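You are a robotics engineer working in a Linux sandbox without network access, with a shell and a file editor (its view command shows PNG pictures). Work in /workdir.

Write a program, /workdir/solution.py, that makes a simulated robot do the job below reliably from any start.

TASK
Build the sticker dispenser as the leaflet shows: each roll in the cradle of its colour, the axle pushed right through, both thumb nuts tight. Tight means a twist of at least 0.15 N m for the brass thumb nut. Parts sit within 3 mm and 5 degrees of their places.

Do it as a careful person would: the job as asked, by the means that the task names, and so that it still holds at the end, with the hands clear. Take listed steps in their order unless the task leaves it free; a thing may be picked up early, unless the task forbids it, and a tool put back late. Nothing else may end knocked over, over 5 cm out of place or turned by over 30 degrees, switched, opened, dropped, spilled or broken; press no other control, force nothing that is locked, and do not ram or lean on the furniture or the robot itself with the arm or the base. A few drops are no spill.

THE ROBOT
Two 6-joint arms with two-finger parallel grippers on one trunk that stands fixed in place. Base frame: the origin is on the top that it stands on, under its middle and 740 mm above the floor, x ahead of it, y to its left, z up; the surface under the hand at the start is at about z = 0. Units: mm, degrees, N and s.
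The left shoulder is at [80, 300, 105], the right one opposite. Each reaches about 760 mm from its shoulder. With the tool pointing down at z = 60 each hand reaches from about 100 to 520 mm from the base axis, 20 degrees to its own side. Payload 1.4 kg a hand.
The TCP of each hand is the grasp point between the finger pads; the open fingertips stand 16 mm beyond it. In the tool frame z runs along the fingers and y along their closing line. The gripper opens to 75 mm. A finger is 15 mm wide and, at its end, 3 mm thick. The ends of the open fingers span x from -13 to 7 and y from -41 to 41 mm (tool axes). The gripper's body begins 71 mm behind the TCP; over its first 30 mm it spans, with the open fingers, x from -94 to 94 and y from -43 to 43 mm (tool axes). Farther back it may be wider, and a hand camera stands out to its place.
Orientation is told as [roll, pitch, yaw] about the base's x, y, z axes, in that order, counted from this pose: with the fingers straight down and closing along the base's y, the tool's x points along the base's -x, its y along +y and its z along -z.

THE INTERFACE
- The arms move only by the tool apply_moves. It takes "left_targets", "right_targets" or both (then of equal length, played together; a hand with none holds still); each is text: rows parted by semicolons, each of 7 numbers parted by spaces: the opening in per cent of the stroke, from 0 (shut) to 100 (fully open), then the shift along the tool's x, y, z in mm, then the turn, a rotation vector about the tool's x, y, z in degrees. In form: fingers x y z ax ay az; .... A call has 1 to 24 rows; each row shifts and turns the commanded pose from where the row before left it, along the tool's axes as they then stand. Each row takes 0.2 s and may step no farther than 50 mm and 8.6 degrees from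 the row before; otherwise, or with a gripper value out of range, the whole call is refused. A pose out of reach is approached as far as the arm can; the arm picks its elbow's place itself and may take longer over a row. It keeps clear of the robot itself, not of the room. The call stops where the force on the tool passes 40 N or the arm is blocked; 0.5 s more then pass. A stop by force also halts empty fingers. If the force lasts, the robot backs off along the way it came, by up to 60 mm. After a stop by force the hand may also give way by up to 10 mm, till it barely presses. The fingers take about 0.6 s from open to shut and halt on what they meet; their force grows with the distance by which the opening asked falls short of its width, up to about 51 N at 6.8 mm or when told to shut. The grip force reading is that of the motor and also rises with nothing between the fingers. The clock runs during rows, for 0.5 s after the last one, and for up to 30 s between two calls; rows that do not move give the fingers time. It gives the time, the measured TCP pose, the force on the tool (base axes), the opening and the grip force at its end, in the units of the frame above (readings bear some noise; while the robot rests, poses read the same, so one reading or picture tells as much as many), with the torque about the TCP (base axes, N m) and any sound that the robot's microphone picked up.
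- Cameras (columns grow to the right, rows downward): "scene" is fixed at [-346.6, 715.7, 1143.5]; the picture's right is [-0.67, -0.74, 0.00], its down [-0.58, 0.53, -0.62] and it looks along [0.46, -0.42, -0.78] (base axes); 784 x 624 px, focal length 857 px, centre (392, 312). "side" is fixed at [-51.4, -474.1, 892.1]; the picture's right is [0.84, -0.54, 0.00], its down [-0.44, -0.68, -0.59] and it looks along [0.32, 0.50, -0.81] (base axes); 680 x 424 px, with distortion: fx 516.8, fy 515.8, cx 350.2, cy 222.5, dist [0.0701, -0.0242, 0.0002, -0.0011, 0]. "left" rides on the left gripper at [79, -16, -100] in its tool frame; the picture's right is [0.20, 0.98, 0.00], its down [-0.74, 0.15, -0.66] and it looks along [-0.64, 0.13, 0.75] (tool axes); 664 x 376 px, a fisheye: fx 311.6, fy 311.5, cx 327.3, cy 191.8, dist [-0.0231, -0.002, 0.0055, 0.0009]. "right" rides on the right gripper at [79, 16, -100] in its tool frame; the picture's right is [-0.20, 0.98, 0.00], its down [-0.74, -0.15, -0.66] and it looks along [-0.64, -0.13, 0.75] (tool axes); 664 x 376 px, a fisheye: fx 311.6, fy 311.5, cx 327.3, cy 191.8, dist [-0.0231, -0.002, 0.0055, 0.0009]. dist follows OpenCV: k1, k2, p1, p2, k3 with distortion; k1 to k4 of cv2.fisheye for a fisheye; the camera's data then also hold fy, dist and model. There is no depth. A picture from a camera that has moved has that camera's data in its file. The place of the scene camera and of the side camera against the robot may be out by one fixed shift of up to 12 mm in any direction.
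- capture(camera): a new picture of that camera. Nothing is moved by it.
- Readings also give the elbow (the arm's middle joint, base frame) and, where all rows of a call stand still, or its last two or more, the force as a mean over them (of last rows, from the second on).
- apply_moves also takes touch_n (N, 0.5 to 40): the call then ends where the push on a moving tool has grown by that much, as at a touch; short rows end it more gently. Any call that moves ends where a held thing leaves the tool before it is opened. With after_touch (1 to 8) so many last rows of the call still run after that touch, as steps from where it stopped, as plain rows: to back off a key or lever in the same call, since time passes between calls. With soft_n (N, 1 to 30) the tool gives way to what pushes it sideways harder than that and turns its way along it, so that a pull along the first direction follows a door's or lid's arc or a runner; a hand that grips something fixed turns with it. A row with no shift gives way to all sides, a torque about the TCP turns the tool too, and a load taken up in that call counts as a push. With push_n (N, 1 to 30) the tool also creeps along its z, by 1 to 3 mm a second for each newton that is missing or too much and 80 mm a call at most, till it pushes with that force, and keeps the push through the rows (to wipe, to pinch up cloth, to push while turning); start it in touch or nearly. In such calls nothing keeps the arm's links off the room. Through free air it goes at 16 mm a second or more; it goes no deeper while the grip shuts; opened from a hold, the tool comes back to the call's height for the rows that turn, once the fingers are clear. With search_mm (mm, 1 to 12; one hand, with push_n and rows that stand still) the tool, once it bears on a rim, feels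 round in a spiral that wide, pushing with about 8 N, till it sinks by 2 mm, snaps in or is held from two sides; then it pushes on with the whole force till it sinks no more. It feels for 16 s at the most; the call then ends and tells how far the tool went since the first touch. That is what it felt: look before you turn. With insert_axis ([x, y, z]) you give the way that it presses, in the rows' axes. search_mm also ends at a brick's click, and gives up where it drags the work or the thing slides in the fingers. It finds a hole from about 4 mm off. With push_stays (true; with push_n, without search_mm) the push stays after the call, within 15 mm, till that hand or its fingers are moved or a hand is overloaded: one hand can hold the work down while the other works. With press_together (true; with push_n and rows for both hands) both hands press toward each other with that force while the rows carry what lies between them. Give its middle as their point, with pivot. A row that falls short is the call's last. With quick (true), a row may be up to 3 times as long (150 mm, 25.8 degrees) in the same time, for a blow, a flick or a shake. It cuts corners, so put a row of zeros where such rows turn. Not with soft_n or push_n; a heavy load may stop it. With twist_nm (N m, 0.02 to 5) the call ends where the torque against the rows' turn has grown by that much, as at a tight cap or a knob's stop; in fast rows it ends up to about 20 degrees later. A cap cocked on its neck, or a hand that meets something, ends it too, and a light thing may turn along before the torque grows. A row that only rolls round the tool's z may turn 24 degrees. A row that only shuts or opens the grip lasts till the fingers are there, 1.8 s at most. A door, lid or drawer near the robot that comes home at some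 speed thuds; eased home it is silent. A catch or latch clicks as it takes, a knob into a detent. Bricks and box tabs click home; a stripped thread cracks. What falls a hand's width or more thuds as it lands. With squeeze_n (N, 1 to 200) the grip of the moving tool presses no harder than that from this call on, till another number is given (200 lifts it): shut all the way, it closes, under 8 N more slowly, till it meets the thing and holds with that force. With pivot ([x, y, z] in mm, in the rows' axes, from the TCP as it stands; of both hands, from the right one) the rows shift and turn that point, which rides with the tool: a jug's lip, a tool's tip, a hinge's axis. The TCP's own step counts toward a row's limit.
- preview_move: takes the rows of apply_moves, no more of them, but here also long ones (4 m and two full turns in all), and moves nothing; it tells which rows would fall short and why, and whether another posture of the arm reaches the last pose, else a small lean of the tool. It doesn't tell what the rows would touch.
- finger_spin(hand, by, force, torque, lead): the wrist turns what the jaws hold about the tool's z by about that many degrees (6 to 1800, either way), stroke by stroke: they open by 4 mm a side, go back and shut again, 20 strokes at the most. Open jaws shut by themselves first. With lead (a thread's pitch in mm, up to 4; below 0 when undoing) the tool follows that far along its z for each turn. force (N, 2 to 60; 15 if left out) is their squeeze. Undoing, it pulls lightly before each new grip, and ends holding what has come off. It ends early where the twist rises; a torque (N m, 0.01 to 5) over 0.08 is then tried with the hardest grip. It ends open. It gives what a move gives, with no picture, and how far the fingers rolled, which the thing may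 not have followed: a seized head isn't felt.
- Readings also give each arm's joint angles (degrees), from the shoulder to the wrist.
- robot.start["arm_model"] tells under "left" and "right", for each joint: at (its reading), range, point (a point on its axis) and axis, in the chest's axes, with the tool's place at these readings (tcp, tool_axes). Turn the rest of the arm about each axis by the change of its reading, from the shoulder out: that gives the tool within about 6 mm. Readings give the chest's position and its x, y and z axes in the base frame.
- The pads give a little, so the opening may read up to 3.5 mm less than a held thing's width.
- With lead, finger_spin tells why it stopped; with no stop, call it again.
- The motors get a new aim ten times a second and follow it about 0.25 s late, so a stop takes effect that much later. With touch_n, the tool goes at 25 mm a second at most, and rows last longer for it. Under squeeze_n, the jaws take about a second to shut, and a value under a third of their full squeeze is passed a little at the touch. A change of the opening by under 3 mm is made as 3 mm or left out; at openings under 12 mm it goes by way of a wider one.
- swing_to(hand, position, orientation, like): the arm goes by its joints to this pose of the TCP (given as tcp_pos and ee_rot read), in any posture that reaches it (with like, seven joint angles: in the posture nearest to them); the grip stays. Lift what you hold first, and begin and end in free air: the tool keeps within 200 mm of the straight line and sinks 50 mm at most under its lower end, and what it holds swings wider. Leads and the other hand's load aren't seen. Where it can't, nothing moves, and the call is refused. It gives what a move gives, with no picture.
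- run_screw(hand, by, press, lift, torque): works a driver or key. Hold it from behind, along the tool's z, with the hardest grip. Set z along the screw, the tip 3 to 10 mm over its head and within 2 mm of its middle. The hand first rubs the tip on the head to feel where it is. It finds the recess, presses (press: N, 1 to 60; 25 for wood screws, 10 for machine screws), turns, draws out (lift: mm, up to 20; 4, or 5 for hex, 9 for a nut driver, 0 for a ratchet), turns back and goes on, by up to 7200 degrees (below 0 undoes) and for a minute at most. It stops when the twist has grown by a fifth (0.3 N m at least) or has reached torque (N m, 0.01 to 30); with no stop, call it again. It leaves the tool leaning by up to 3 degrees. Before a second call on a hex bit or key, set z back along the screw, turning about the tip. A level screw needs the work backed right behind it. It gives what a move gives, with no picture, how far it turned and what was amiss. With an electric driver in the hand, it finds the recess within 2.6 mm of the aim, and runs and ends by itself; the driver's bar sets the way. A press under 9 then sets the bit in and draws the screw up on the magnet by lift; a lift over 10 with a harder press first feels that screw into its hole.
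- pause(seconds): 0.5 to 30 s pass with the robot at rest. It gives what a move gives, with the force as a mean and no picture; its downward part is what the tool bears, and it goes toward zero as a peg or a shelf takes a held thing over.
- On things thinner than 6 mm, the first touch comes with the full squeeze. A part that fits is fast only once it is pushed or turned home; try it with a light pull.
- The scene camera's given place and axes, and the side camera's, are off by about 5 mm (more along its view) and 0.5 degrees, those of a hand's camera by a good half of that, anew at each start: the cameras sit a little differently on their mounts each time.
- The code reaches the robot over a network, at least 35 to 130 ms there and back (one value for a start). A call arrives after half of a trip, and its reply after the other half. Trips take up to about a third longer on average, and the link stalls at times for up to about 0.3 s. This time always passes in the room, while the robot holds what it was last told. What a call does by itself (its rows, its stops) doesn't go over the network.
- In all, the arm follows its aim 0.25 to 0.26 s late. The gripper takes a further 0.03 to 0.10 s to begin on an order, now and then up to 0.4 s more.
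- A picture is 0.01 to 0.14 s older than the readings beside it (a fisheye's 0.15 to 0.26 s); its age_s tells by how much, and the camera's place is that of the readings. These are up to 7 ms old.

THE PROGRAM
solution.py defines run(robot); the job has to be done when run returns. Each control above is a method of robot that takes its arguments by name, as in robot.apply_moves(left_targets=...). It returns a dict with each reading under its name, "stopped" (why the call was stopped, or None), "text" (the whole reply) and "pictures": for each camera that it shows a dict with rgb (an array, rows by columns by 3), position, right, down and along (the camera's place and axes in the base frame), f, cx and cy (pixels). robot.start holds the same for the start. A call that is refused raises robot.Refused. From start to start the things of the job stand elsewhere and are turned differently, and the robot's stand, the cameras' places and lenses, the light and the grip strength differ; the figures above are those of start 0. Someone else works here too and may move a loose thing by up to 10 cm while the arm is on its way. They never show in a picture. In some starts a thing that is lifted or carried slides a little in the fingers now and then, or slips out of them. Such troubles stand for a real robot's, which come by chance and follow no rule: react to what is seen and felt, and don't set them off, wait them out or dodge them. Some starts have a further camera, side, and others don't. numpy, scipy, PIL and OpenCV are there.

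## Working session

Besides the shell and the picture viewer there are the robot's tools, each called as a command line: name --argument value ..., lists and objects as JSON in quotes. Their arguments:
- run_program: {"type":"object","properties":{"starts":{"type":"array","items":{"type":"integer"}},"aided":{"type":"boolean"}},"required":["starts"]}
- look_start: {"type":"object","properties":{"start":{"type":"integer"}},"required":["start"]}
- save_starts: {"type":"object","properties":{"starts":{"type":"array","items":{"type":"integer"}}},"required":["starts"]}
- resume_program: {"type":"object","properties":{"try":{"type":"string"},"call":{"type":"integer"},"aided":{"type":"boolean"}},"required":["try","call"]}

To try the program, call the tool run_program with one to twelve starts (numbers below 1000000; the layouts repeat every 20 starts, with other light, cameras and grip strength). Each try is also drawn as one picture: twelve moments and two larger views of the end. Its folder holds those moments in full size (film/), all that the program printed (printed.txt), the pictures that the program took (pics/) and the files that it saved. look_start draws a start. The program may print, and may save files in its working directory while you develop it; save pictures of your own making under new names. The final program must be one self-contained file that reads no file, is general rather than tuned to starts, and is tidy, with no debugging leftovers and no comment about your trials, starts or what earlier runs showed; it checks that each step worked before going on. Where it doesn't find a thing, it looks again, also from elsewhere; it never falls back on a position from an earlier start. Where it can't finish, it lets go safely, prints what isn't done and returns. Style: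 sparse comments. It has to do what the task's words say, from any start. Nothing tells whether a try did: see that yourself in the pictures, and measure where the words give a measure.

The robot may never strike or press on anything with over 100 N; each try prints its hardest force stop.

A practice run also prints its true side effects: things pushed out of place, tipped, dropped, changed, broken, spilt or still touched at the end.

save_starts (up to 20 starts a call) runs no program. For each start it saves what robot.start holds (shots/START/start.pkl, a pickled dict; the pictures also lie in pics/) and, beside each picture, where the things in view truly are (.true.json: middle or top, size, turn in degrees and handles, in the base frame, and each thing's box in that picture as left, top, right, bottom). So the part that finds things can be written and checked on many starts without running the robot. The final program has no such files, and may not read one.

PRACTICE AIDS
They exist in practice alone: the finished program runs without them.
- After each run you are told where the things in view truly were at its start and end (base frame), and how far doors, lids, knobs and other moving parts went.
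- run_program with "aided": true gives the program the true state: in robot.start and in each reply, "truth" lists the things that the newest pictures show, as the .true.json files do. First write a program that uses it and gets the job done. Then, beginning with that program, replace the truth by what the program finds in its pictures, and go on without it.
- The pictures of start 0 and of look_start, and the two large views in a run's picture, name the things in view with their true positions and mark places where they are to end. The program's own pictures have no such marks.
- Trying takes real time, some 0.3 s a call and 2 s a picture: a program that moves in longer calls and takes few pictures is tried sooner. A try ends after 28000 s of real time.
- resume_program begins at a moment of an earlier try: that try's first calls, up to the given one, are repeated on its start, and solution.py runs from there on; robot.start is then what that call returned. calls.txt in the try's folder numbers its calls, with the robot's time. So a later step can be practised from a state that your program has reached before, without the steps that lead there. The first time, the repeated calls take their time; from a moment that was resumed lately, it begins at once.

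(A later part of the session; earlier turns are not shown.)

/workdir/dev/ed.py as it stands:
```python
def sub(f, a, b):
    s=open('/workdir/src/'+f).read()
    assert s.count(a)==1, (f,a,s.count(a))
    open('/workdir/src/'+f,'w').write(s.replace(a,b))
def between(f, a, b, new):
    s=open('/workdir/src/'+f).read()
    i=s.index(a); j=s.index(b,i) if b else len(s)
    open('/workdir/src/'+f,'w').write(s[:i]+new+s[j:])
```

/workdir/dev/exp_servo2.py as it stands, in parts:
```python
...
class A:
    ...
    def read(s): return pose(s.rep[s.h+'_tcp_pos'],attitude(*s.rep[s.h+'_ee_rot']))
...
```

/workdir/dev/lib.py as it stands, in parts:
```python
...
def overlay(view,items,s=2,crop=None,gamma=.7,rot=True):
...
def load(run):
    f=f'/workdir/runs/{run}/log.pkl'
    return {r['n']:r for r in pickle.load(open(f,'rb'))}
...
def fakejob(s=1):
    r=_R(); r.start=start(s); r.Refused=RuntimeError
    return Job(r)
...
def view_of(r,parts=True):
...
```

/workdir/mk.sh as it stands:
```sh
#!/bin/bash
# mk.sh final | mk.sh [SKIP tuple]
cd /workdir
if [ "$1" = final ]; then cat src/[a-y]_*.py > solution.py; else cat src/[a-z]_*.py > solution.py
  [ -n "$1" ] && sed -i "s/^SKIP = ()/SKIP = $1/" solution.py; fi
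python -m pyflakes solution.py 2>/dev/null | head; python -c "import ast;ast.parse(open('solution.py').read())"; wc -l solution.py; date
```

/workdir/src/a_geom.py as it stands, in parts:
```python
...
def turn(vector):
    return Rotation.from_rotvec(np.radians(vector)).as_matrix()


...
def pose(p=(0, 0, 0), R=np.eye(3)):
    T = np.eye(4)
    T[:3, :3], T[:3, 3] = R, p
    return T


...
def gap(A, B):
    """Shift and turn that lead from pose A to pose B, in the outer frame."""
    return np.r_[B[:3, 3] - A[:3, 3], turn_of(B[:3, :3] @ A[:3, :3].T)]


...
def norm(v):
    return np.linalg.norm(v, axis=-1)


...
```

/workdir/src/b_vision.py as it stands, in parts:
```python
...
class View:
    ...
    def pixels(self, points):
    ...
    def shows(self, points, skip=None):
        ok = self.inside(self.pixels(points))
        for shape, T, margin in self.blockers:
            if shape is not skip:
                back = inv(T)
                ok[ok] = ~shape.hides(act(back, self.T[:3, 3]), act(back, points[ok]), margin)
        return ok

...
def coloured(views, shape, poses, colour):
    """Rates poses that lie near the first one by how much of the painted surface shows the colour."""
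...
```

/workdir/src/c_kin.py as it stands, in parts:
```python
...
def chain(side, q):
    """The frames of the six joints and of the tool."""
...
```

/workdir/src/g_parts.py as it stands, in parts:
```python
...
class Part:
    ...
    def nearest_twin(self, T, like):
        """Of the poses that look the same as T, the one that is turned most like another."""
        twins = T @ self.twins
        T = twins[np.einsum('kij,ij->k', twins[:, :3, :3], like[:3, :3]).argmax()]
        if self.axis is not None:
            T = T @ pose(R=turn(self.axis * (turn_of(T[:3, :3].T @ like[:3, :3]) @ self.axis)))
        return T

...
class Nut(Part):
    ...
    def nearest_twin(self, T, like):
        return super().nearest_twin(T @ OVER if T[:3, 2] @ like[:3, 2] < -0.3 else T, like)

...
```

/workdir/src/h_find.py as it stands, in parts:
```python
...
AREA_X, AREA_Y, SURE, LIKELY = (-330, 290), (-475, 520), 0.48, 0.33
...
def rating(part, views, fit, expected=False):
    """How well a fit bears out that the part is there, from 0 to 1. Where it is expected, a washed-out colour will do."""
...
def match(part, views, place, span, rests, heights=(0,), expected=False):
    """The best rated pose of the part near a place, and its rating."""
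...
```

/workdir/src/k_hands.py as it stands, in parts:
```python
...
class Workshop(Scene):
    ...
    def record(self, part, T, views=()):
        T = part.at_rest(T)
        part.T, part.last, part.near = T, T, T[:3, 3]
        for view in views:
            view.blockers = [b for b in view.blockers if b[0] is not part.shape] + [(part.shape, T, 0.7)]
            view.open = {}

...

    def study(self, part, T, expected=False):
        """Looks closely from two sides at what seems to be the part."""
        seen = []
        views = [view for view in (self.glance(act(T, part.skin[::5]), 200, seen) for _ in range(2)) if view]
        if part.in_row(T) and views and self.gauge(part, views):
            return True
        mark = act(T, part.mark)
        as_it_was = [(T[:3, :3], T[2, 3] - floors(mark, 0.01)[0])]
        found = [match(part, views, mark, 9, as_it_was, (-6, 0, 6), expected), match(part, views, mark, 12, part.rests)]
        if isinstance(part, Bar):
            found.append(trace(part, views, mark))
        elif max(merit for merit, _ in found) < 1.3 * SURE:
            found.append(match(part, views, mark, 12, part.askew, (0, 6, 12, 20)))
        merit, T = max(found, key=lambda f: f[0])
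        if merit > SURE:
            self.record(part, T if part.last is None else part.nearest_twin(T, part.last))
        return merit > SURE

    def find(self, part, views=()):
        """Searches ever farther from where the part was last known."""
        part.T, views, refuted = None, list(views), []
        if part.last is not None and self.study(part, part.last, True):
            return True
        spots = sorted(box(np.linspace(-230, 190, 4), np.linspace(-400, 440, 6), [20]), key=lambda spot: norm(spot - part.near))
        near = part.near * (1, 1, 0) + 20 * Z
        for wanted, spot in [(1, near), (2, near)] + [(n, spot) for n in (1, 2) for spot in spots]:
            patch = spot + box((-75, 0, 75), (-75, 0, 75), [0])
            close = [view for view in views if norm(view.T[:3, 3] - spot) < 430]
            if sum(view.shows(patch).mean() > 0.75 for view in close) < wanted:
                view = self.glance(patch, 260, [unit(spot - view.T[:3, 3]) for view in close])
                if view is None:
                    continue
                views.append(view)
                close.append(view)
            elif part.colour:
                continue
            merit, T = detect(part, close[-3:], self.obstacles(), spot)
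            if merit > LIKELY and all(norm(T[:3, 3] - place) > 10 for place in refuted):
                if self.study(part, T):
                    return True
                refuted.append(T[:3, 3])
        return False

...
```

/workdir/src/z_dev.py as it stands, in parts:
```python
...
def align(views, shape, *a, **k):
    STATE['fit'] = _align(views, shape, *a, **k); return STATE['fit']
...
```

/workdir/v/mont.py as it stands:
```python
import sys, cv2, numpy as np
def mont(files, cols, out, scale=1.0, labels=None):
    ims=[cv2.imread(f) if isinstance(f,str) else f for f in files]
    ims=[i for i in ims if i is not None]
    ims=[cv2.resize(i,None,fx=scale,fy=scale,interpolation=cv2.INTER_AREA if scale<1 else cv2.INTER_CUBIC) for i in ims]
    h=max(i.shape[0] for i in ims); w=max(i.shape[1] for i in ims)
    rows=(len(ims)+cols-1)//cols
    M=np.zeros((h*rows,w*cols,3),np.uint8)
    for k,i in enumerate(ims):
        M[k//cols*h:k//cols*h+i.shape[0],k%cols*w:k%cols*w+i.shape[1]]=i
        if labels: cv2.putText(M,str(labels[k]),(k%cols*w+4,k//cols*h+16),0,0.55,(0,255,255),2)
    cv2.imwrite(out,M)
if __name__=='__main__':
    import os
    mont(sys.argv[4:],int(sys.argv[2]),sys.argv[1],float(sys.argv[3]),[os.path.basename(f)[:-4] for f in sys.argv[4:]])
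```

```bash
cd /workdir && cat src/h_find.py; cat dev/show.py dev/lib.py
```

```text
# ---------------------------------------------------------------- finding a part in pictures

AREA_X, AREA_Y, SURE, LIKELY = (-330, 290), (-475, 520), 0.48, 0.33


def floors(place, within):
    """The levels that a thing near this place may rest on."""
    inside = min(place[0] - BOARD_X[0], BOARD_X[1] - place[0], BOARD_Y[1] - abs(place[1]))
    return [BOARD_TOP] * int(inside > -within) + [0.0] * int(inside < within) + [SLOT_FLOOR, 30.0] * int(on_base(place, within))


def colour_leads(part, views, level, count):
    """Places at this level where the views agree on the part's colour, the best first."""
    xs, ys = np.arange(*AREA_X, 3.0), np.arange(*AREA_Y, 3.0)
    grid = np.stack(np.meshgrid(xs, ys, [level], indexing='ij'), -1)[:, :, 0]
    total, seen = 0, 0
    for view in views:
        if level not in view.open:
            coarse = view.shows(grid[::3, ::3].reshape(-1, 3)).reshape(grid[::3, ::3].shape[:2])
            pixels = view.pixels(grid)
            view.open[level] = pixels, np.kron(coarse, np.ones((3, 3)))[:len(xs), :len(ys)] * view.inside(pixels)
        pixels, shown = view.open[level]
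        total += np.sqrt(cv2.GaussianBlur(view.colours(pixels, view.tint(part.colour)) * shown, (0, 0), part.size / 6))
        seen += np.sqrt(cv2.GaussianBlur(shown, (0, 0), part.size / 6))
    glow, leads = total / (seen + 0.5), []
    while len(leads) < count and glow.max() > 0.25:
        leads.append(grid[np.unravel_index(glow.argmax(), glow.shape)])
        glow[norm(grid - leads[-1]) < 1.6 * part.size + 10] = 0
    return leads


def rating(part, views, fit, expected=False):
    """How well a fit bears out that the part is there, from 0 to 1. Where it is expected, a washed-out colour will do."""
    edges = fit.share * fit.count / (fit.count + 8)
    if part.colour is None:
        return edges
    colour = min(1, coloured(views, part.shape, fit.T[None], part.colour)[0] / 0.55)
    return edges * (0.75 + 0.25 * colour if expected or isinstance(part, Axle) else colour)


def match(part, views, place, span, rests, heights=(0,), expected=False):
    """The best rated pose of the part near a place, and its rating."""
    step = 3.0 if span < 20 else 4.0
    offsets = np.arange(-span, span + 1, step)
    shifts = np.vstack([(0, 0, 0), box(offsets, offsets, heights)])
    views = [view for view in views if view.inside(view.pixels(place), -20)]
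    guesses = []
    for level, (R, height) in itertools.product(floors(place, span + 10), rests):
        poses = poses_of((*(place - R @ part.mark)[:2], level + height) + shifts, R)
        merit = search(views, part.shape, poses, 2, 70)
        if part.colour:
            merit *= 0.2 + coloured(views, part.shape, poses, part.colour)
        guesses.append((merit.max(), poses[merit.argmax()]))
    best = (0.0, None)
    for _, T in sorted(guesses, key=lambda guess: -guess[0])[:4] if views else ():
        fit = align(views, part.shape, T, (4, 4, 2, 5, 5, 8), pose(T[:3, 3]), (5, 4, 3, 2, 2))
        best = max(best, (rating(part, views, fit, expected), fit.T), key=lambda found: found[0])
    return best


def trace(bar, views, about):
    """Finds the bar, however it lies, as a line of places that have its colour in the last two views."""
    cloud = about * (1, 1, 0) + box(np.arange(-180, 181, 3), np.arange(-180, 181, 3), np.arange(3, 60, 4))
    for view in views[-2:]:
        cloud = cloud[view.colours(view.pixels(cloud), view.tint(bar.colour)) > 0.5]
        cloud = cloud[view.shows(cloud)]
    best, dice = (0.0, None), np.random.default_rng(0)
    for _ in range(3):
        if len(cloud) < 30 or not views or best[0] > 1.3 * SURE:
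            break
        on_line = max((off_segment(cloud, *dice.choice(cloud, 2, replace=False)) < 11 for _ in range(200)), key=np.sum)
        middle = cloud[on_line].mean(0)
        along = np.linalg.svd(cloud[on_line] - middle, full_matrices=False)[2][0]
        side = unit(np.cross(along, Z))
        flat = pose(middle, np.c_[side, along, np.cross(side, along)])
        for roll, odds in ((0, 1), (90, 0.95), (30, 0.8), (60, 0.8), (120, 0.8), (150, 0.8)):
            T = flat @ pose(R=turn(Y * roll))
            for spans in ((6, 0, 9, 3, 0, 2), (0, 90, 0, 0, 0, 0), (3, 6, 3, 1, 0, 1), (0, 30, 0, 0, 0, 0)):
                poses = around(T, T @ pose(R=turn(-Y * roll)), spans, (1.5, 1.5, 1.5, 1, 1, 1))
                T = poses[search(views, bar.shape, poses, 1.2, 150).argmax()]
                fit = align(views, bar.shape, T, (3, 4, 3, 2, 4, 2), T, (3, 2, 2))
                T = fit.T
            best = max(best, (odds * rating(bar, views, fit), fit.T), key=lambda found: found[0])
        cloud = cloud[~on_line]
    return best


def detect(part, views, obstacles, about):
    """Looks for the part by its colour, or tile by tile about a place; gives the rating and the pose."""
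    if isinstance(part, Bar):
        return trace(part, views, about)
    if part.colour:
        leads = [(lead, part.size / 2 + 6) for lead in colour_leads(part, views, 6 + 1.2 * part.size, 7)]
    else:
        leads = [(about + shift, 28) for shift in sorted(box((-60, 0, 60), (-60, 0, 60), [0]), key=norm)]
    best = (0.0, None)
    for askew in (False, True):
        for place, span in leads:
            if best[0] < 1.3 * SURE and (part.askew or not askew):
                rests, heights = (part.askew, (0, 6, 12)) if askew else (part.rests, (0,))
                merit, T = match(part, views, place, span, rests, heights)
                if T is not None and merit > best[0] + 0.05 * askew and obstacles.clearance(act(T, part.skin)) > -2.5:
                    best = merit, T
    return best
# usage: show.py run n1,n2,.. [scale] [cols] [nomarks]
exec(open('/workdir/dev/lib.py').read())
L=load(sys.argv[1]); s=float(sys.argv[3]) if len(sys.argv)>3 else 1.2
cols=int(sys.argv[4]) if len(sys.argv)>4 else 2
mont([show(L[int(n)],s,marks=len(sys.argv)<6) for n in sys.argv[2].split(',')],cols,'/workdir/v/m.png',1)
import sys,os,glob,pickle,json,time
sys.path.insert(0,'/workdir/v')
from mont import mont
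for f in sorted(glob.glob('/workdir/src/[a-y]_*.py')):
    exec(compile(open(f).read(),f,'exec'))
np.set_printoptions(precision=2,suppress=True,linewidth=170)
KIT=BASE.beside(BOARD,np.eye(4))
def rpy(r,p,y): return Rotation.from_euler('xyz',[r,p,y],degrees=True).as_matrix()@np.diag([-1.,1,-1])
def overlay(view,items,s=2,crop=None,gamma=.7,rot=True):
    im=(255*(np.clip(view.rgb,0,255)/255)**gamma).astype('u1')[...,::-1]
    x0,y0,x1,y1=crop or (0,0,im.shape[1],im.shape[0])
    x0=max(0,int(x0));y0=max(0,int(y0));x1=int(x1);y1=int(y1)
    im=cv2.resize(np.ascontiguousarray(im[y0:y1,x0:x1]),None,fx=s,fy=s,interpolation=cv2.INTER_CUBIC)
    cols=[(0,255,0),(255,255,0),(0,0,255),(255,0,255)]
    for shape,T in items:
        idx,look=view.outline(shape,T)
        for (u,v),l in zip(view.pixels(act(T,shape.points[idx])),look):
            cv2.circle(im,(int(((u-x0+.5)*s-.5)*16),int(((v-y0+.5)*s-.5)*16)),12 if s<3 else 20,cols[l],-1,cv2.LINE_AA,4)
    return cv2.rotate(im,cv2.ROTATE_180) if rot and view.fisheye else im
def planeview(view,O,U,V,ur,vr,s,gamma=.6,step=10):
    us=np.arange(ur[0],ur[1],np.sign(ur[1]-ur[0])/s);vs=np.arange(vr[0],vr[1],np.sign(vr[1]-vr[0])/s)
    Pp=np.array(O,float)+us[None,:,None]*U+vs[:,None,None]*V
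    uv=view.pixels(Pp).astype('f4')
    im=cv2.remap(view.rgb,uv,None,cv2.INTER_CUBIC)
    im=np.ascontiguousarray((255*(np.clip(im,0,255)/255)**gamma).astype('u1')[...,::-1])
    for u in range(-1000,1000,step):
        if min(ur)<u<max(ur):
            c=int(abs(u-ur[0])*s); cv2.putText(im,str(u),(c-10,12),0,.35,(0,255,255))
            for v in range(-1000,1000,step):
                if min(vr)<v<max(vr): cv2.circle(im,(c,int(abs(v-vr[0])*s)),1,(0,255,255),-1)
    for v in range(-1000,1000,step):
        if min(vr)<v<max(vr): cv2.putText(im,str(v),(0,int(abs(v-vr[0])*s)+4),0,.35,(0,255,255))
    return im
def tcp(r,h): return pose(r[h+'_tcp_pos'],rpy(*r[h+'_ee_rot']))
def start(s): return pickle.load(open(f'/workdir/shots/{s}/start.pkl','rb'))
SHAPES=dict(Plate=PLATE,Roll=ROLL,Axle=AXLE,Bar=BAR,Nut=NUT)
def load(run):
    f=f'/workdir/runs/{run}/log.pkl'
    return {r['n']:r for r in pickle.load(open(f,'rb'))}
class _R: pass
def fakejob(s=1):
    r=_R(); r.start=start(s); r.Refused=RuntimeError
    return Job(r)
_J={}
def view_of(r,parts=True):
    if not _J: _J['j']=fakejob()
    j=_J['j']; arm=j.arms[r['side']=='right']
    v=View({**r['lens'],'rgb':cv2.imdecode(r['rgb'],1)})
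    v.T=r['T']; v.tool=r['tool']; v.balance=r['balance']; v.located=True; v.n=r['n']
    v.board=r.get("board",np.eye(4)); v.blockers=[(BASE,np.eye(4),-0.2),(BOARD,v.board,-0.2),(ROOM,v.board,0.)]+[(s,T,1.2) for s,T in arm.solids(v.tool,r['width'])]
    v.blockers+=[(s,T,3.) for s,T in j.other(arm).solids(*r['partner'])]
    v.items={n:(copy.copy(SHAPES[k]),T) for n,k,T in r['items']}
    if parts: v.blockers+=[(s,T,0.7) for s,T in v.items.values()]
    return v
def show(r,s=2,crop=None,kit=True,marks=True):
    v=view_of(r)
    items=[(BASE.beside(BOARD,v.board),np.eye(4))] if kit else []
    fits={n:(v.items[n][0] if n in v.items else SHAPES[k],T) for n,k,T in r['fits']}
    items+=list({**v.items,**fits}.values())
    im=overlay(v,items if marks else [],s,crop)
    cv2.putText(im,f"{r['n']} {r['side']}",(5,20),0,.7,(0,255,255),2)
    return im

def truth(s):
    out={}
    for f in glob.glob(f'/workdir/shots/{s}/**/*.true.json',recursive=True):
        d=json.load(open(f))
        for t in (d if isinstance(d,list) else d.get('things',d)):
            out[(t['name'],tuple(np.round(t['centre'])))]=t
    return list(out.values())
def kit_of(s):
    a=[t for t in truth(s) if 'axle' in t['name']][0]['centre']
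    return np.array([round(a[0]-130),round(a[1]),0.])
```

```bash
cd /workdir && export OMP_NUM_THREADS=1 && cat > /tmp/t.py <<'EOF'
exec(open('/workdir/dev/lib.py').read())
L=load('030_start108')
j=fakejob(); nut=j.nuts[0]
T=pose((-205,-337.3,11),turn(Z*48)@turn(X*90))
ims=[]
for n in (137,138,139,140,163,164):
    v=view_of(L[n]); u,w=v.pixels(T[:3,3]); print(n,u,w,v.shows(T[None,:3,3]),norm(v.T[:3,3]-T[:3,3]))
    im=overlay(v,[],1); 
    cv2.circle(im,(int(im.shape[1]-u),int(im.shape[0]-w)),25,(0,255,0),1); ims.append(im)
mont(ims,2,'/workdir/v/m.png',1)
views=[view_of(L[n]) for n in (138,139)]
mark=np.array([-203.4,-337.3,6])
print(match(nut,views,mark,12,nut.rests)); print(match(nut,views,mark,12,nut.askew,(0,6,12,20)))
EOF
python /tmp/t.py
```

```text
137 413.2926971749015 -4.793294507356194 [False] 252.63164647643725
138 356.12619500912547 104.1063808882544 [ True] 246.22537340902602
139 355.58945633308934 102.94441449288291 [ True] 245.25205128896283
140 469.18177057059177 107.15143794794194 [ True] 271.7174126651821
163 317.8299496057001 89.54805988740469 [ True] 206.5993255615689
164 388.51621322747854 78.77256432994503 [ True] 193.47307767409544
(np.float64(0.476876859266056), array([[   0.71,    0.  ,    0.71, -204.01],
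       [   0.71,   -0.  ,   -0.71, -338.26],
       [  -0.  ,    1.  ,   -0.  ,   11.74],
       [   0.  ,    0.  ,    0.  ,    1.  ]]))
(np.float32(0.43311983), array([[  -0.6 ,    0.24,   -0.77, -206.74],
       [  -0.8 ,   -0.16,    0.57, -336.02],
       [   0.02,    0.96,    0.29,   12.22],
       [   0.  ,    0.  ,    0.  ,    1.  ]]))
```

View /workdir/v/m.png

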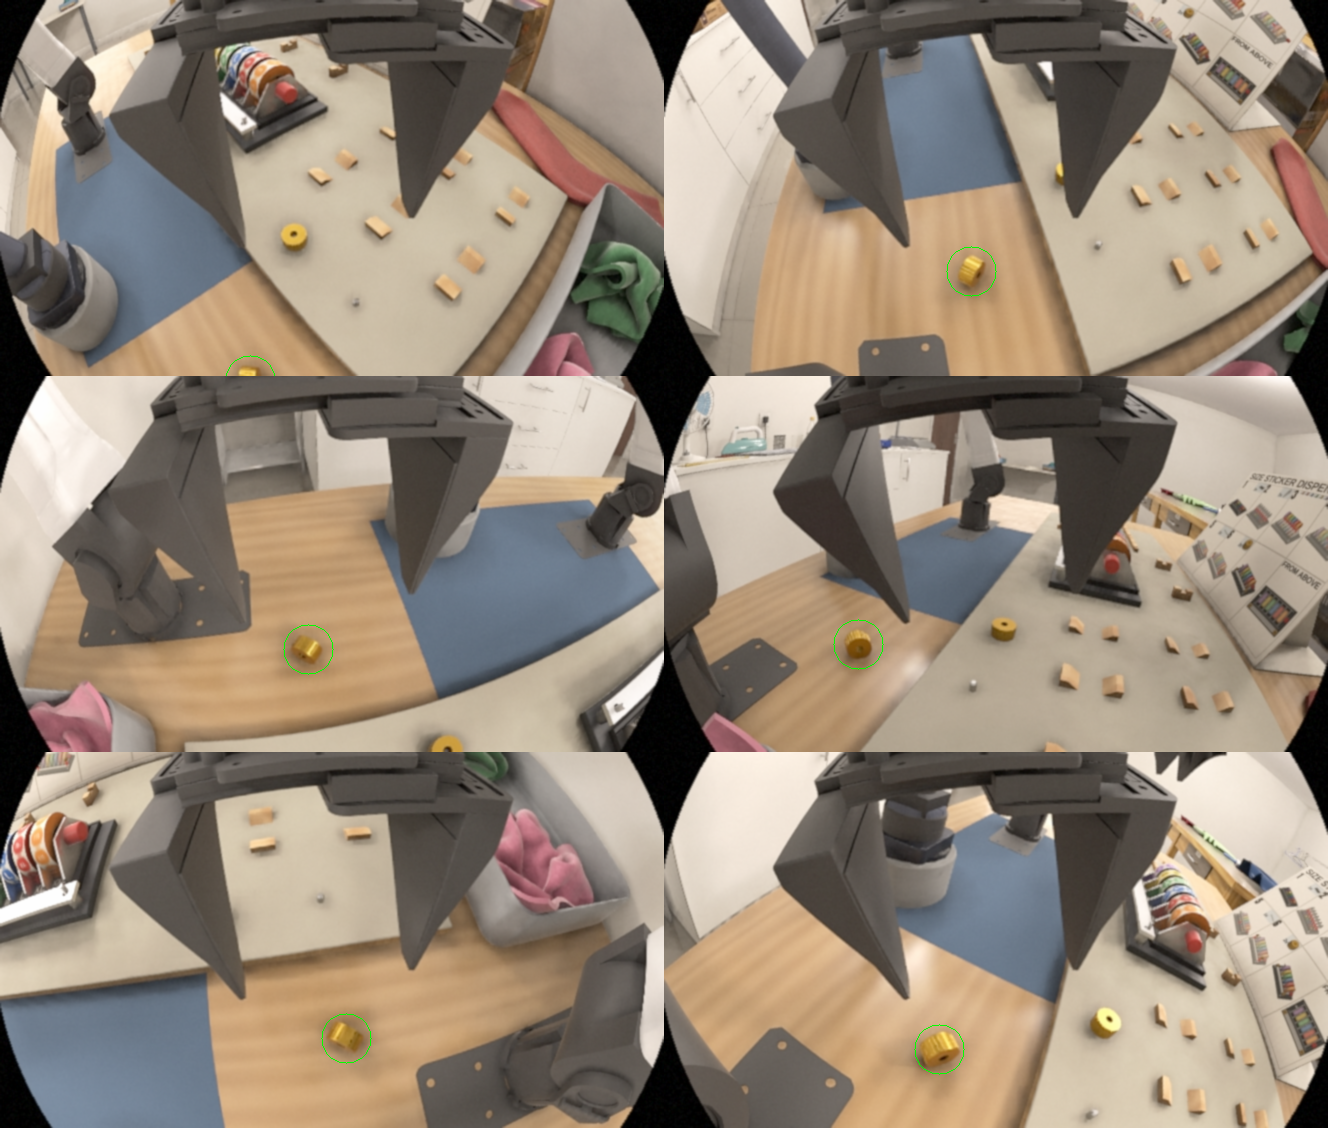

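```bash
cd /workdir && sed -n '95,320p' src/b_vision.py
```

```text
                hidden[near] = enter < np.minimum(np.where(slope > 0, t, 1).min(1), 1)
        return hidden


class View:
    """A picture with its lens, its camera's pose T and the solids that stand in its way."""

    def __init__(self, picture):
        self.lens = {k: v for k, v in picture.items() if k != 'rgb'}
        axes = np.array([picture['right'], picture['down'], picture['along']], float).T
        self.T = pose(picture['position'], Rotation.from_matrix(axes).as_matrix())
        self.rgb = cv2.GaussianBlur(picture['rgb'].astype(np.float32), (0, 0), 0.7)
        self.focal = np.array([picture['f'], picture.get('fy', picture['f'])])
        self.middle = np.array([picture['cx'], picture['cy']]) - 0.5
        self.fisheye = picture.get('model') == 'fisheye'
        self.blockers = []
        self.balance = np.ones(3)
        self.tints, self.gradients, self.open = {}, {}, {}

    def slopes(self, blur):
        """The gradients of brightness and of vividness."""
        if blur not in self.gradients:
            soft = cv2.GaussianBlur(self.rgb, (0, 0), blur)
            soft = np.dstack([soft.mean(2), np.ptp(soft, axis=2)])
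            self.gradients[blur] = np.dstack([*np.gradient(soft, axis=(1, 0))]).astype(np.float32) * 2.5 * blur
        return self.gradients[blur]

    def tint(self, colour):
        """How much each pixel looks like the colour, from 0 to 1."""
        if colour not in self.tints:
            rgb = (self.rgb * self.balance).astype(np.float32)
            hue, sat, value = cv2.split(cv2.cvtColor(rgb, cv2.COLOR_RGB2HSV))
            if colour == 'steel':
                warmth = (rgb[..., 0] - rgb[..., 2]) / (rgb.mean(2) + 1)
                marks = (0.13 - warmth) / 0.03, (0.3 - sat) / 0.06, (value - 80) / 30
            else:
                middle, spread, least = TINTS[colour]
                marks = 2 - abs((hue - middle + 180) % 360 - 180) / spread, (sat - least) / 0.12, (value - 15) / 15
            self.tints[colour] = np.clip(marks, 0, 1).prod(0).astype(np.float32)
        return self.tints[colour]

    def _bent(self, theta):
        return theta * np.polyval([*self.lens['dist'][::-1], 1], theta ** 2)

    def pixels(self, points):
        p = act(inv(self.T), points)
        if self.fisheye:
            r = np.hypot(p[..., :1], p[..., 1:2]) + 1e-9
            xy = p[..., :2] / r * self._bent(np.minimum(np.arctan2(r, p[..., 2:]), 1.5))
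        else:
            xy = np.clip(p[..., :2] / np.maximum(p[..., 2:], 1), -1.2, 1.2)
            if 'dist' in self.lens:
                r2 = (xy ** 2).sum(-1, keepdims=True)
                xy = xy * (1 + self.lens['dist'][0] * r2 + self.lens['dist'][1] * r2 ** 2)
        return xy * self.focal + self.middle

    def rays(self, pixels):
        xy = (np.asarray(pixels, float) - self.middle) / self.focal
        r = norm(xy)[..., None] + 1e-9
        theta = r if self.fisheye else np.arctan(r)
        for _ in range(4 if self.fisheye else 0):
            theta = theta + r - self._bent(theta)
        return np.concatenate([xy / r * np.sin(theta), np.cos(theta)], -1) @ self.T[:3, :3].T

    def on_level(self, pixels, z):
        rays = self.rays(pixels)
        return self.T[:3, 3] + rays * (z - self.T[2, 3]) / np.minimum(rays[..., 2:], -1e-3)

    def inside(self, pixels, border=3):
        ok = ((pixels >= border) & (pixels <= np.array(self.rgb.shape[1::-1]) - 1 - border)).all(-1)
        return ok & (norm(pixels - self.middle) < 325 - border) if self.fisheye else ok

    def shows(self, points, skip=None):
        ok = self.inside(self.pixels(points))
        for shape, T, margin in self.blockers:
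            if shape is not skip:
                back = inv(T)
                ok[ok] = ~shape.hides(act(back, self.T[:3, 3]), act(back, points[ok]), margin)
        return ok

    def colours(self, pixels, image=None):
        flat = pixels.reshape(-1, 2).astype(np.float32)
        padded = np.vstack([flat, np.zeros((-len(flat) % 512 or 512, 2), np.float32)]).reshape(-1, 512, 2)
        image = self.rgb if image is None else image
        found = cv2.remap(image, padded, None, cv2.INTER_LINEAR, borderMode=cv2.BORDER_REPLICATE)
        return found.reshape(padded.size // 2, -1)[:len(flat)].reshape(pixels.shape[:-1] + image.shape[2:])

    def outline(self, shape, T):
        """Indices of the shape's edge points that should show, and their kind of contrast."""
        if shape.mode is None:
            return np.arange(len(shape.points)), shape.look
        eye = act(inv(T), self.T[:3, 3])
        sight = unit(eye - shape.points)
        f1, f2 = (sight * shape.n1).sum(1), (sight * shape.n2).sum(1)
        contour = np.where(shape.mode == 2, f1 > 0.2, f1 * f2 < 0)
        index = np.flatnonzero(contour | ((shape.mode == 1) & (f1 > 0.1) & (f2 > 0.1)))
        index = index[self.shows(act(T, shape.points[index]), shape)]
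        index = index[~shape.hides(eye, shape.points[index] + 0.3 * sight[index], -0.15)]
        return index, np.where(contour[index], shape.look[index], PLAIN)

    def sketch(self, things):
        """The edges that these shapes show where they stand, as one shape that shows the same edges wherever it is put."""
        found, sketch = [(shape, T, *self.outline(shape, T)) for shape, T in things], Shape()
        sketch.points = np.vstack([act(T, shape.points[index]) for shape, T, index, _ in found])
        sketch.tangents, sketch.n1, sketch.n2 = (np.vstack([getattr(shape, k)[index] @ T[:3, :3].T for shape, T, index, _ in found])
                                                 for k in ('tangents', 'n1', 'n2'))
        sketch.look, sketch.mode = np.concatenate([look for *_, look in found]), None
        return sketch

    def extent(self, sketch):
        """About how many pixels long the sketch's edges are."""
        return 4 * len(np.unique(self.pixels(sketch.points) // 4, axis=0))

    def edge_frames(self, shape, T, index):
        """Pixels of edge points and the picture's directions that point outward there."""
        points, tangents = act(T, shape.points[index]), shape.tangents[index] @ T[:3, :3].T
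        across = unit(np.cross(tangents, points - self.T[:3, 3]))
        across *= np.sign((across * ((shape.n1 + shape.n2)[index] @ T[:3, :3].T)).sum(1) + 1e-9)[:, None]
        uv = self.pixels(points)
        normals = unit(self.pixels(points + 0.2 * tangents) - uv) @ [[0, 1], [-1, 0]]
        return uv, normals * np.sign(((self.pixels(points + 0.2 * across) - uv) * normals).sum(1) + 1e-12)[:, None]

    def contrast(self, uv, normals, look, reach):
        """How much like the expected edge the picture is, at whole pixels across each edge point."""
        across = np.arange(-reach - 1, reach + 2)[None, :, None, None] * normals[:, None, None]
        along = np.array([-1.5, 0, 1.5])[None, None, :, None] * (normals @ [[0, 1], [-1, 0]])[:, None, None]
        rgb = self.colours(uv[:, None, None] + across + along).mean(2)
        rise = rgb[:, 2:] - rgb[:, :-2]
        vivid = np.ptp(rgb, axis=2)
        kinds = [rise.mean(2), vivid[:, :-2] - vivid[:, 2:], norm(rise) / 1.7, -rise.mean(2)]
        return np.maximum(np.choose(look[:, None], kinds), 0)

    def matches(self, shape, T, index, look, reach):
        """For each edge point the picture's nearest fitting edge: pixel, direction and weight."""
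        uv, normals = self.edge_frames(shape, T, index)
        c = self.contrast(uv, normals, look, reach + 1)
        before, here, after = c[:, :-2], c[:, 1:-1], c[:, 2:]
        offsets = np.arange(-reach, reach + 1)
        merit = np.sqrt(here) * ((here >= before) & (here > after)) * np.exp(-(offsets / reach) ** 2)
        k = merit.argmax(1)
        before, here, after, merit = (a[np.arange(len(k)), k] for a in (before, here, after, merit))
        offset = offsets[k] + (after - before) / (2 * np.maximum(2 * here - before - after, 1e-3))
        weight = (merit > 0) * np.clip((here - 3) / 15, 0, 1)
        return uv + np.clip(offset, -reach - 1, reach + 1)[:, None] * normals, normals, weight


class Fit:
    """A pose with its covariance, the count of edge points that the pictures bear out, and their lead over chance."""

    def __init__(self, T, count, shown, spread):
        self.T, self.count, self.shown, self.spread = T, count, shown, spread
        self.share, self.lead = count / max(shown, 1), count - 0.45 * shown


def align(views, shape, T, sigma, frame=None, reaches=(6, 4, 2, 2), start=None):
    """The pose near T at which the shape's edges lie on those of the views.

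    sigma holds the expected errors (mm, degrees) along and about the axes of the frame.
    """
    frame = T if frame is None else frame
    local = inv(frame) @ T
    sigma = np.asarray(sigma, float)
    prior = np.linalg.inv(sigma) if sigma.ndim == 2 else np.diag(sigma ** -2)
    x = np.zeros(6) if start is None else gap(np.eye(4), inv(frame) @ start @ inv(local))
    for reach in reaches:
        now = frame @ nudge(x) @ local
        found = []
        for view in views:
            index, look = view.outline(shape, now)
            found.append((view, shape.points[index], *view.matches(shape, now, index, look, reach)))

        def misses(x):
            now = frame @ nudge(x) @ local
            return np.concatenate([((v.pixels(act(now, p)) - uv) * n).sum(1) for v, p, uv, n, _ in found])

        weight = np.concatenate([f[4] for f in found])
        miss = misses(x)
        J = np.array([(misses(x + 0.01 * e) - miss) / 0.01 for e in np.eye(6)]).T
        for scale in (0.6, 0.4, 0.3, 0.3):
            w = weight / (1 + (miss / (scale * reach)) ** 2) ** 2 / 2
            H = J.T @ (J * w[:, None]) + prior
            step = -np.linalg.solve(H, J.T @ (w * miss) + prior @ x)
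            x, miss = x + step, miss + J @ step
    return Fit(frame @ nudge(x) @ local, (weight * (abs(miss) < 1)).sum(), len(miss), np.linalg.inv(H))


def placed(poses, points):
    return points @ poses[:, :3, :3].transpose(0, 2, 1) + poses[:, None, :3, 3]


def search(views, shape, poses, blur=1.5, most=250):
    """Rates poses that lie near the first one by the edges that the views show under them."""
    total, count = np.zeros(len(poses)), 0
    for view in views:
        index, look = view.outline(shape, poses[0])
        keep = np.linspace(0, len(index) - 1, min(most, len(index))).astype(int)
        index, look = index[keep], look[keep]
        normals = view.edge_frames(shape, poses[0], index)[1]
        for first in range(0, len(poses), 2000):
            uv = view.pixels(placed(poses[first:first + 2000], shape.points[index]))
            g = view.colours(uv, view.slopes(blur))
            light, vivid = (g[..., :2] * normals[:, :1] + g[..., 2:] * normals[:, 1:]).transpose(2, 0, 1)
            c = np.maximum(np.choose(look[None], [light, -vivid, np.hypot(light, vivid) / 2, -light]), 0)
            total[first:first + 2000] += (c / (c + 20) * view.inside(uv)).sum(1)
        count += len(index)
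    return total / (count + 15)


def coloured(views, shape, poses, colour):
    """Rates poses that lie near the first one by how much of the painted surface shows the colour."""
    total, count = np.zeros(len(poses)), 0
    points, normals = shape.painted[:, :3], shape.painted[:, 3:]
    for view in views:
        facing = (unit(act(inv(poses[0]), view.T[:3, 3]) - points) * normals).sum(1)
        keep = np.flatnonzero(facing > 0.2)
        keep = keep[view.shows(act(poses[0], points[keep]), shape)]
        total += view.colours(view.pixels(placed(poses, points[keep])), view.tint(colour)) @ facing[keep]
        count += facing[keep].sum()
    return total / (count + 2)


def around(T, frame, spans, steps):
    """T and a grid of poses about it, along and about the axes of the frame."""
    axes = [np.arange(-(s // d), s // d + 1) * d if s else [0] for s, d in zip(spans, steps)]
    grid = np.array([(0,) * 6, *itertools.product(*axes)], float)
    return frame @ poses_of(grid[:, :3], turn(grid[:, 3:])) @ inv(frame) @ T
```

```bash
cd /workdir && export OMP_NUM_THREADS=1 && cat > /tmp/t.py <<'EOF'
exec(open('/workdir/dev/lib.py').read())
L=load('030_start108')
j=fakejob(); nut=j.nuts[0]
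T=pose((-205,-337.3,11),turn(Z*48)@turn(X*90))
ims=[]
for n in (138,139,140,142,163,164):
    v=view_of(L[n]); f=align([v],nut.shape,T,(4,4,2,5,5,8),pose(T[:3,3]),(5,4,3,2,2))
    print(n,f'{f.share:.2f} {f.count:.0f} {f.shown:.0f} col {coloured([v],nut.shape,f.T[None],"brass")[0]:.2f} rating {rating(nut,[v],f):.2f}',gap(T,f.T).round(1))
    u,w=v.pixels(T[:3,3]); 
    ims.append(overlay(v,[(nut.shape,f.T)],7,(u-30,w-30,u+30,w+30)))
mont(ims,3,'/workdir/v/m.png',1)
for pair in ((138,139),(163,164)):
    views=[view_of(L[n]) for n in pair]
    f=align(views,nut.shape,T,(4,4,2,5,5,8),pose(T[:3,3]),(5,4,3,2,2)); print(pair,f.share,f.count,rating(nut,views,f),gap(T,f.T).round(1))
EOF
python /tmp/t.py
```

```text
138 0.64 55 86 col 0.46 rating 0.47 [ 0.4 -0.2 -0.2  0.7  0.9  1.9]
139 0.67 58 86 col 0.46 rating 0.49 [ 1.  -1.3  0.1  0.6  0.6  1.5]
140 0.79 67 85 col 0.43 rating 0.54 [-0.  -0.6 -0.3  0.1  0.2  2.2]
142 0.84 73 86 col 0.54 rating 0.75 [ 0.6  0.1 -0.2 -0.4 -0.4  1.6]
163 0.61 34 56 col 0.68 rating 0.50 [ 0.9 -0.2 -0.1 -4.3 -4.7  0.2]
164 0.87 75 86 col 0.42 rating 0.60 [ 0.6 -0.4 -0.2 -0.   0.2  1.5]
(138, 139) 0.58002543 99.76437 0.4763607346082151 [ 1.  -1.   0.7 -0.3 -0.1 -2. ]
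(163, 164) 0.6914799 110.63679 0.64485157 [ 0.5  0.3 -1.5 -0.6 -0.6  1.7]
```

View /workdir/v/m.png

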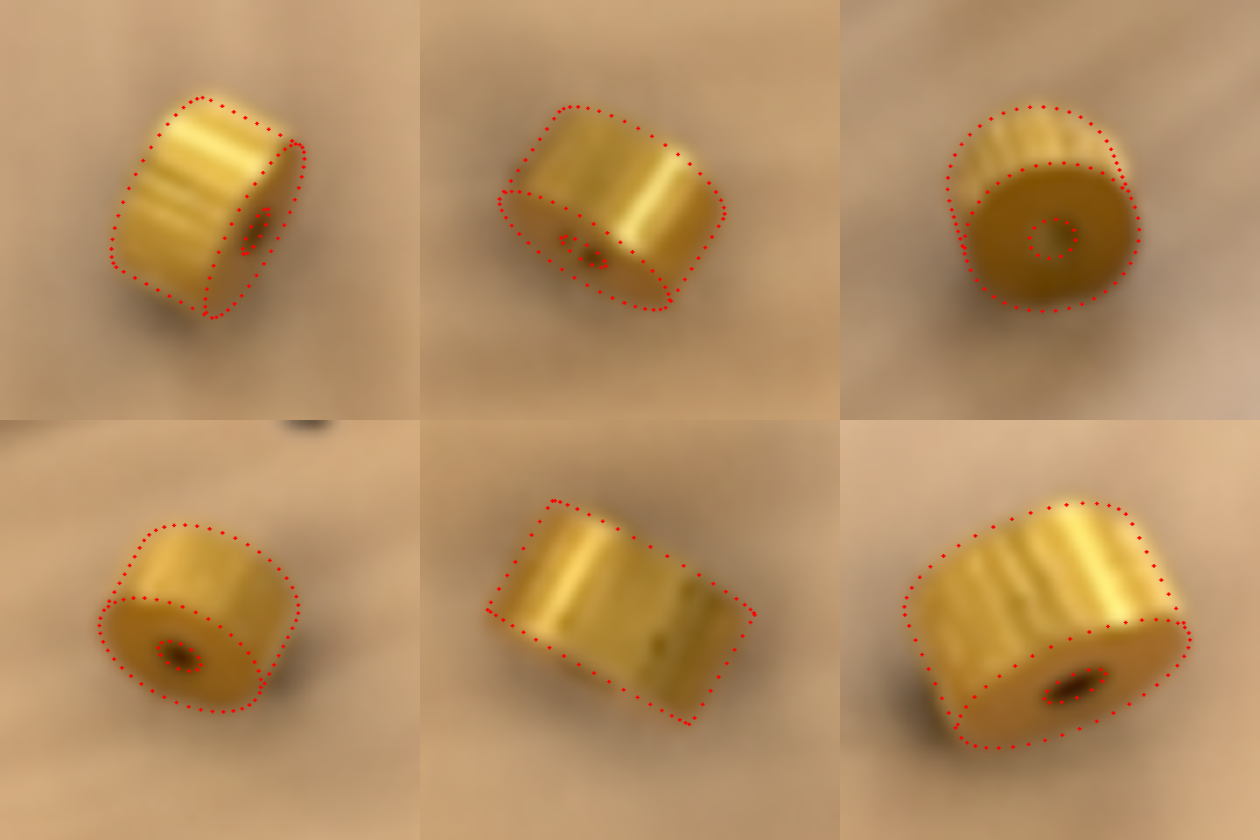

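```bash
cd /workdir && export OMP_NUM_THREADS=1 && python - <<'EOF'
exec(open('/workdir/dev/lib.py').read())
C=pickle.load(open('runs/030_start108/calls.pkl','rb'))
for c in C:
    if 746<c['t']<765: print(f"{c['t']:.1f}",c['side'],c['by'],chain(c['side'],c['q'])[-1][:3,3].round(1),'cmd',chain(c['side'],c['cmd'])[-1][:3,3].round(1),'gap',c['gap'].round(1),c['part'])
EOF
awk '$0 ~ /75[0-9]\.|76[0-3]\./' runs/030_start108/calls.txt | cut -c1-260 | head -20; grep -h -A3 "slipped out" runs/02[5-9]*/printed.txt runs/030*/printed.txt | grep "line err" | cut -c1-100
```

```text
746.7 left g [ 204.7 -138.7   68.6] cmd [ 201.4 -139.9   72.4] gap [ 3.3  1.2 -3.8  0.4 -0.1  0. ] None
748.9 left g [ 203.5 -138.3   39.1] cmd [ 200.7 -138.3   32.1] gap [ 2.8 -0.   7.  -0.7 -0.5 -0.3] None
750.8 left g [ 203.1 -139.2   38.8] cmd [ 200.7 -138.3   32.1] gap [ 2.4 -0.9  6.7 -0.8 -0.4 -0.1] None
752.6 left g [ 202.8 -138.7   62.8] cmd [ 201.5 -140.1   71.2] gap [ 1.3  1.4 -8.4  1.2  0.1 -0.1] thumb nut 1
753.3 left g [ 202.9 -138.8   62.8] cmd [ 201.5 -140.1   71.2] gap [ 1.4  1.3 -8.4  1.1  0.1 -0.1] thumb nut 1
755.0 left g [ 209.9 -132.4  117. ] cmd [268.9 295.   85. ] gap [ -59.  -427.4   32.     0.6   -1.1  -74.4] thumb nut 1
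755.7 left install [ 209.8 -133.   116.8] cmd [ 209.9 -132.4  117. ] gap [-0.1 -0.6 -0.2 -0.2 -0.1  0.1] None
756.9 left g [ 210.2 -132.6  116.5] cmd [ 209.9 -132.4  117. ] gap [ 0.3 -0.2 -0.5 -0.1 -0.   0.1] None
759.2 left g [ 219.5 -176.3  151.5] cmd [ 220.1 -178.4  146.5] gap [-0.6  2.1  5.  -0.4 -0.2 -0. ] None
760.0 left g [ 220.  -176.6  151.3] cmd [ 220.1 -178.4  146.5] gap [-0.1  1.8  4.8 -0.5 -0.2  0.1] None
476 750.8 s apply_moves
477 752.6 s apply_moves
478 753.3 s swing_to
479 755.0 s apply_moves
480 755.7 s swing_to
481 756.9 s apply_moves
482 759.2 s apply_moves
483 760.0 s swing_to
    line err [ 0.3 -0.3 -1.5 -0.2  0.2 -0. ] F [-3.4, -2.1, -3.1]
    line err [ 0.2 -0.3 -0.1 -0.1  0.1  0.1] F [-3.4, -3.5, -2.6]
    line err [ 0.3  1.1 -0.6  0.1  0.1 -0. ] F [-2.2, 2.8, -2.3]
    line err [ 12.4 -33.8 -62.4  -2.2  -0.8   0.1] F [-6.2, 13.6, -4.8]
    line err [0.6 0.3 0.5 0.4 0.2 0.3] F [3.1, 0.2, -3.0]
    line err [ 0.2 -1.  -0.5 -0.1 -0.1  0.1] F [0.8, -1.9, -0.5]
    line err [ 10.5 -44.1 -12.7  -9.   -2.2  -0.2] F [0.1, 0.2, -0.5]
```

```bash
cd /workdir && export OMP_NUM_THREADS=1 && cat > /tmp/e.py <<'EOF'
exec(open('/workdir/dev/ed.py').read())
sub('k_hands.py',"    def study(self, part, T, expected=False):","    def study(self, part, T, needed, expected=False):")
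sub('k_hands.py',"""        if merit > SURE:
            self.record(part, T if part.last is None else part.nearest_twin(T, part.last))
        return merit > SURE
""","""        if merit > needed:
            self.record(part, T if part.last is None else part.nearest_twin(T, part.last))
        return merit > needed
""")
sub('k_hands.py',"self.study(part, part.last, True):","self.study(part, part.last, SURE, True):")
sub('k_hands.py',"""            if merit > LIKELY and all(norm(T[:3, 3] - place) > 10 for place in refuted):
                if self.study(part, T):
                    return True
                refuted.append(T[:3, 3])
""","""            if merit > LIKELY and all(norm(T[:3, 3] - place) > 10 or merit > before + 0.04 for place, before in refuted):
                if self.study(part, T, np.clip(2 * SURE - merit, LIKELY + 0.03, SURE)):
                    return True
                refuted.append((T[:3, 3], merit))
""")
sub('k_hands.py','''        """Searches ever farther from where the part was last known."""''','''        """Searches ever farther from where the part was last known. The better a sighting, the less a close look must add."""''')
EOF
python /tmp/e.py && ./mk.sh && cat dev/resume.py
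```

```text
2329 solution.py
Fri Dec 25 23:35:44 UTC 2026
"""python dev/resume.py RUN (PIC | 'PLAN axle') [experiment file]: builds solution.py that resumes there; prints the call."""
import sys, base64, zlib, re
exec(open('/workdir/dev/lib.py').read())
run, at = sys.argv[1], sys.argv[2]
text = open(f'/workdir/runs/{run}/printed.txt').read()
if not at.isdigit():
    at = re.findall(r'\] pic (\d+) ', text[:text.index(at)])[-1]
n = int(at)
log = load(run)
b = Belief()
first = log[min(log)]
boot = first.get('boot')
if boot:
    b.kit, b.x, b.P = boot
else:
    k = [float(v) for v in re.findall(r'^kit \[(.*)\]', text, re.M)[-1].split()]
    b.kit = pose((k[0], k[1], 0))
qs, board = {}, np.eye(4)
for m in sorted(log):
    r = log[m]
    if m > n: break
    if r['side'] in qs: b.drift(r['side'], abs(r['q'] - qs[r['side']]))
    qs[r['side']] = r['q']
    if 'board' not in r or re.search(rf'\] pic {m} .*NOT LOCATED', text): continue
    step = gap(np.eye(4), r['board'] @ inv(board)); board = r['board']
    if abs(step).max() > 0.01: b.unsettle(step)
    b.learn(r['side'], r['q'], r['tool'], np.diag([.25, .25, .3, .07, .07, .07]) ** 2)
r = log[n]
parts = {name: T for name, _, T in r['items']}
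parts.update({name: T for name, _, T in r['fits']})
arms = {}
for side in ('left', 'right'):
    q = [x for m, x in sorted(log.items()) if x['side'] == side and (m <= n or boot)]
    q = ([x for x in q if x['n'] <= n] or q or [None])[-1]
    arms[side] = dict(mount=q['mount'], balance=q['balance'], lens=q['lens']) if q else first['arms'][side]
state = dict(kit=b.kit, x=b.x, P=b.P, board=board, parts=parts, arms=arms)
calls = [l.split() for l in open(f'/workdir/runs/{run}/calls.txt')]
caps = [c for c in calls if c[3] == 'capture']
call = r.get('call') or int(caps[n - 1][0])
src = ''.join(open(f).read() for f in sorted(glob.glob('/workdir/src/[a-z]_*.py')))
def plain(v):
    if isinstance(v, dict): return '{' + ', '.join(f'{k!r}: {plain(x)}' for k, x in v.items()) + '}'
    if isinstance(v, np.ndarray): return f'np.array({v.tolist()!r})'
    return repr(v.item() if isinstance(v, np.generic) else v)
src += f'\nBOOT = {plain(state)}\nCALL0 = {call}\n' + (open(sys.argv[3]).read() if len(sys.argv) > 3 else '')
open('/workdir/solution.py', 'w').write(src)
print('try', run, 'call', call, 'pic', n, 't', r['t'], [' '.join(c) for c in calls if c[0] == str(call)])
```

```bash
cd /workdir && export OMP_NUM_THREADS=1 && python dev/resume.py 030_start108 136
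```

```text
try 030_start108 call 491 pic 136 t 774.8 ['491 774.9 s capture']
```

resume_program --try "030_start108" --call 491

```text
start 108: the program ran to its end; ended at 1679 s after 498 calls; force stops 0; side effects: none; picture: runs/031_start108/film.png
truly, at the start (base frame, mm): divider plate middle [390.0, 590.0, 36.0], turned 0.0 degrees; divider plate middle [390.0, 551.0, 36.0], turned 0.0 degrees; divider plate middle [390.0, 512.0, 36.0], turned 0.0 degrees; divider plate middle [390.0, 473.0, 36.0], turned 0.0 degrees; divider plate middle [390.0, 434.0, 36.0], turned 0.0 degrees; divider plate middle [390.0, 395.0, 36.0], turned 0.0 degrees; divider plate middle [390.0, 356.0, 36.0], turned 0.0 degrees; purple sticker roll middle [464.0, -102.0, 40.0], turned 63.0 degrees; yellow sticker roll middle [353.0, -20.0, 40.0], turned -173.0 degrees; green sticker roll middle [447.0, -167.0, 40.0], turned 57.0 degrees; blue sticker roll middle [481.0, 2.0, 40.0], turned -101.0 degrees; red sticker roll middle [315.0, -205.0, 40.0], turned -90.0 degrees; orange sticker roll middle [315.0, -120.0, 40.0], turned -90.0 degrees; steel axle middle [460.0, 180.0, 28.0], turned -90.0 degrees; peel bar middle [250.0, 475.0, 27.0], turned -90.0 degrees; brass thumb nut middle [230.0, -80.0, 18.0], turned -90.0 degrees
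truly, at the end (base frame, mm): divider plate middle [329.0, 279.0, 46.0], turned 0.0 degrees; divider plate middle [329.0, 247.0, 46.0], turned 0.0 degrees; divider plate middle [329.0, 213.0, 46.0], turned 0.0 degrees; divider plate middle [329.0, 180.0, 46.0], turned 0.0 degrees; divider plate middle [329.0, 147.0, 46.0], turned 0.0 degrees; divider plate middle [329.0, 114.0, 46.0], turned 0.0 degrees; divider plate middle [329.0, 82.0, 46.0], turned 0.0 degrees; purple sticker roll middle [329.0, 263.0, 58.0], turned -90.0 degrees; yellow sticker roll middle [329.0, 231.0, 58.0], turned 90.0 degrees; green sticker roll middle [331.0, 198.0, 58.0], turned -90.0 degrees; blue sticker roll middle [330.0, 165.0, 58.0], turned -90.0 degrees; red sticker roll middle [330.0, 132.0, 58.0], turned -90.0 degrees; orange sticker roll middle [329.0, 97.0, 58.0], turned -90.0 degrees; steel axle middle [329.0, 180.0, 57.0], turned -90.0 degrees; peel bar middle [268.0, 181.0, 40.0], turned 90.0 degrees; brass thumb nut middle [268.0, 67.0, 49.0], turned -64.0 degrees
```

```bash
cd /workdir && ./mk.sh && grep -E "^PLAN|Trying again|Stopped|built|Not done|BASE SLID|STRAIN|Traceback|study|detect" runs/031_start108/printed.txt | cut -c1-150
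```

```text
2329 solution.py
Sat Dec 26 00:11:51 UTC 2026
  detect thumb nut 1 0.59 [7] [-206.6 -335.6   12.1] y [ 0.26 -0.17  0.95] z [-0.77  0.55  0.31] 1s
  study thumb nut 1 True [-203.37 -337.7    10.63]
PLAN thumb nut 1 right cost 3.6 via [ -55.   -255.     23.15] w 22 z [-0.5   0.15 -0.85] [ 0.    0.34 -0.94] 0.6s
  study thumb nut 1 True [ -53.23 -266.1    17.63]
PLAN thumb nut 1 left cost 0.6 final w 22 z [ 0.  0. -1.] [ 0.  0. -1.] 0.1s
Trying again: the thumb nut 1 slid down its stud, so it has to be turned over.
PLAN thumb nut 1 left cost 4.5 via [ -55.   -255.     24.05] w 22 z [ 0.38 -0.66 -0.64] [-0.45 -0.38 -0.81] 1.2s
  study thumb nut 1 True [ -53.23 -252.32   21.47]
PLAN thumb nut 1 right cost 2.3 via [ -55.   -345.     23.15] w 22 z [ 0.66  0.   -0.75] [ 0.    0.26 -0.97] 0.3s
  study thumb nut 1 True [ -53.89 -354.2    18.25]
PLAN thumb nut 1 left cost 1.7 final w 22 z [ 0.17 -0.01 -0.98] [ 0.    0.17 -0.98] 0.1s
STRAIN left z 48.4 idle 0.10 most 0.30 turned 23
STRAIN left z 48.7 idle 0.10 most 0.20 turned 14
STRAIN left z 48.8 idle 0.10 most 0.21 turned 14
PLAN thumb nut 2 right cost 0.9 final w 22 z [ 0.14  0.13 -0.98] [ 0.    0.17 -0.98] 0.2s
STRAIN left z 49.2 idle 0.11 most 0.34 turned 13
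STRAIN left z 49.1 idle 0.11 most 0.29 turned 13
The dispenser is built.
```

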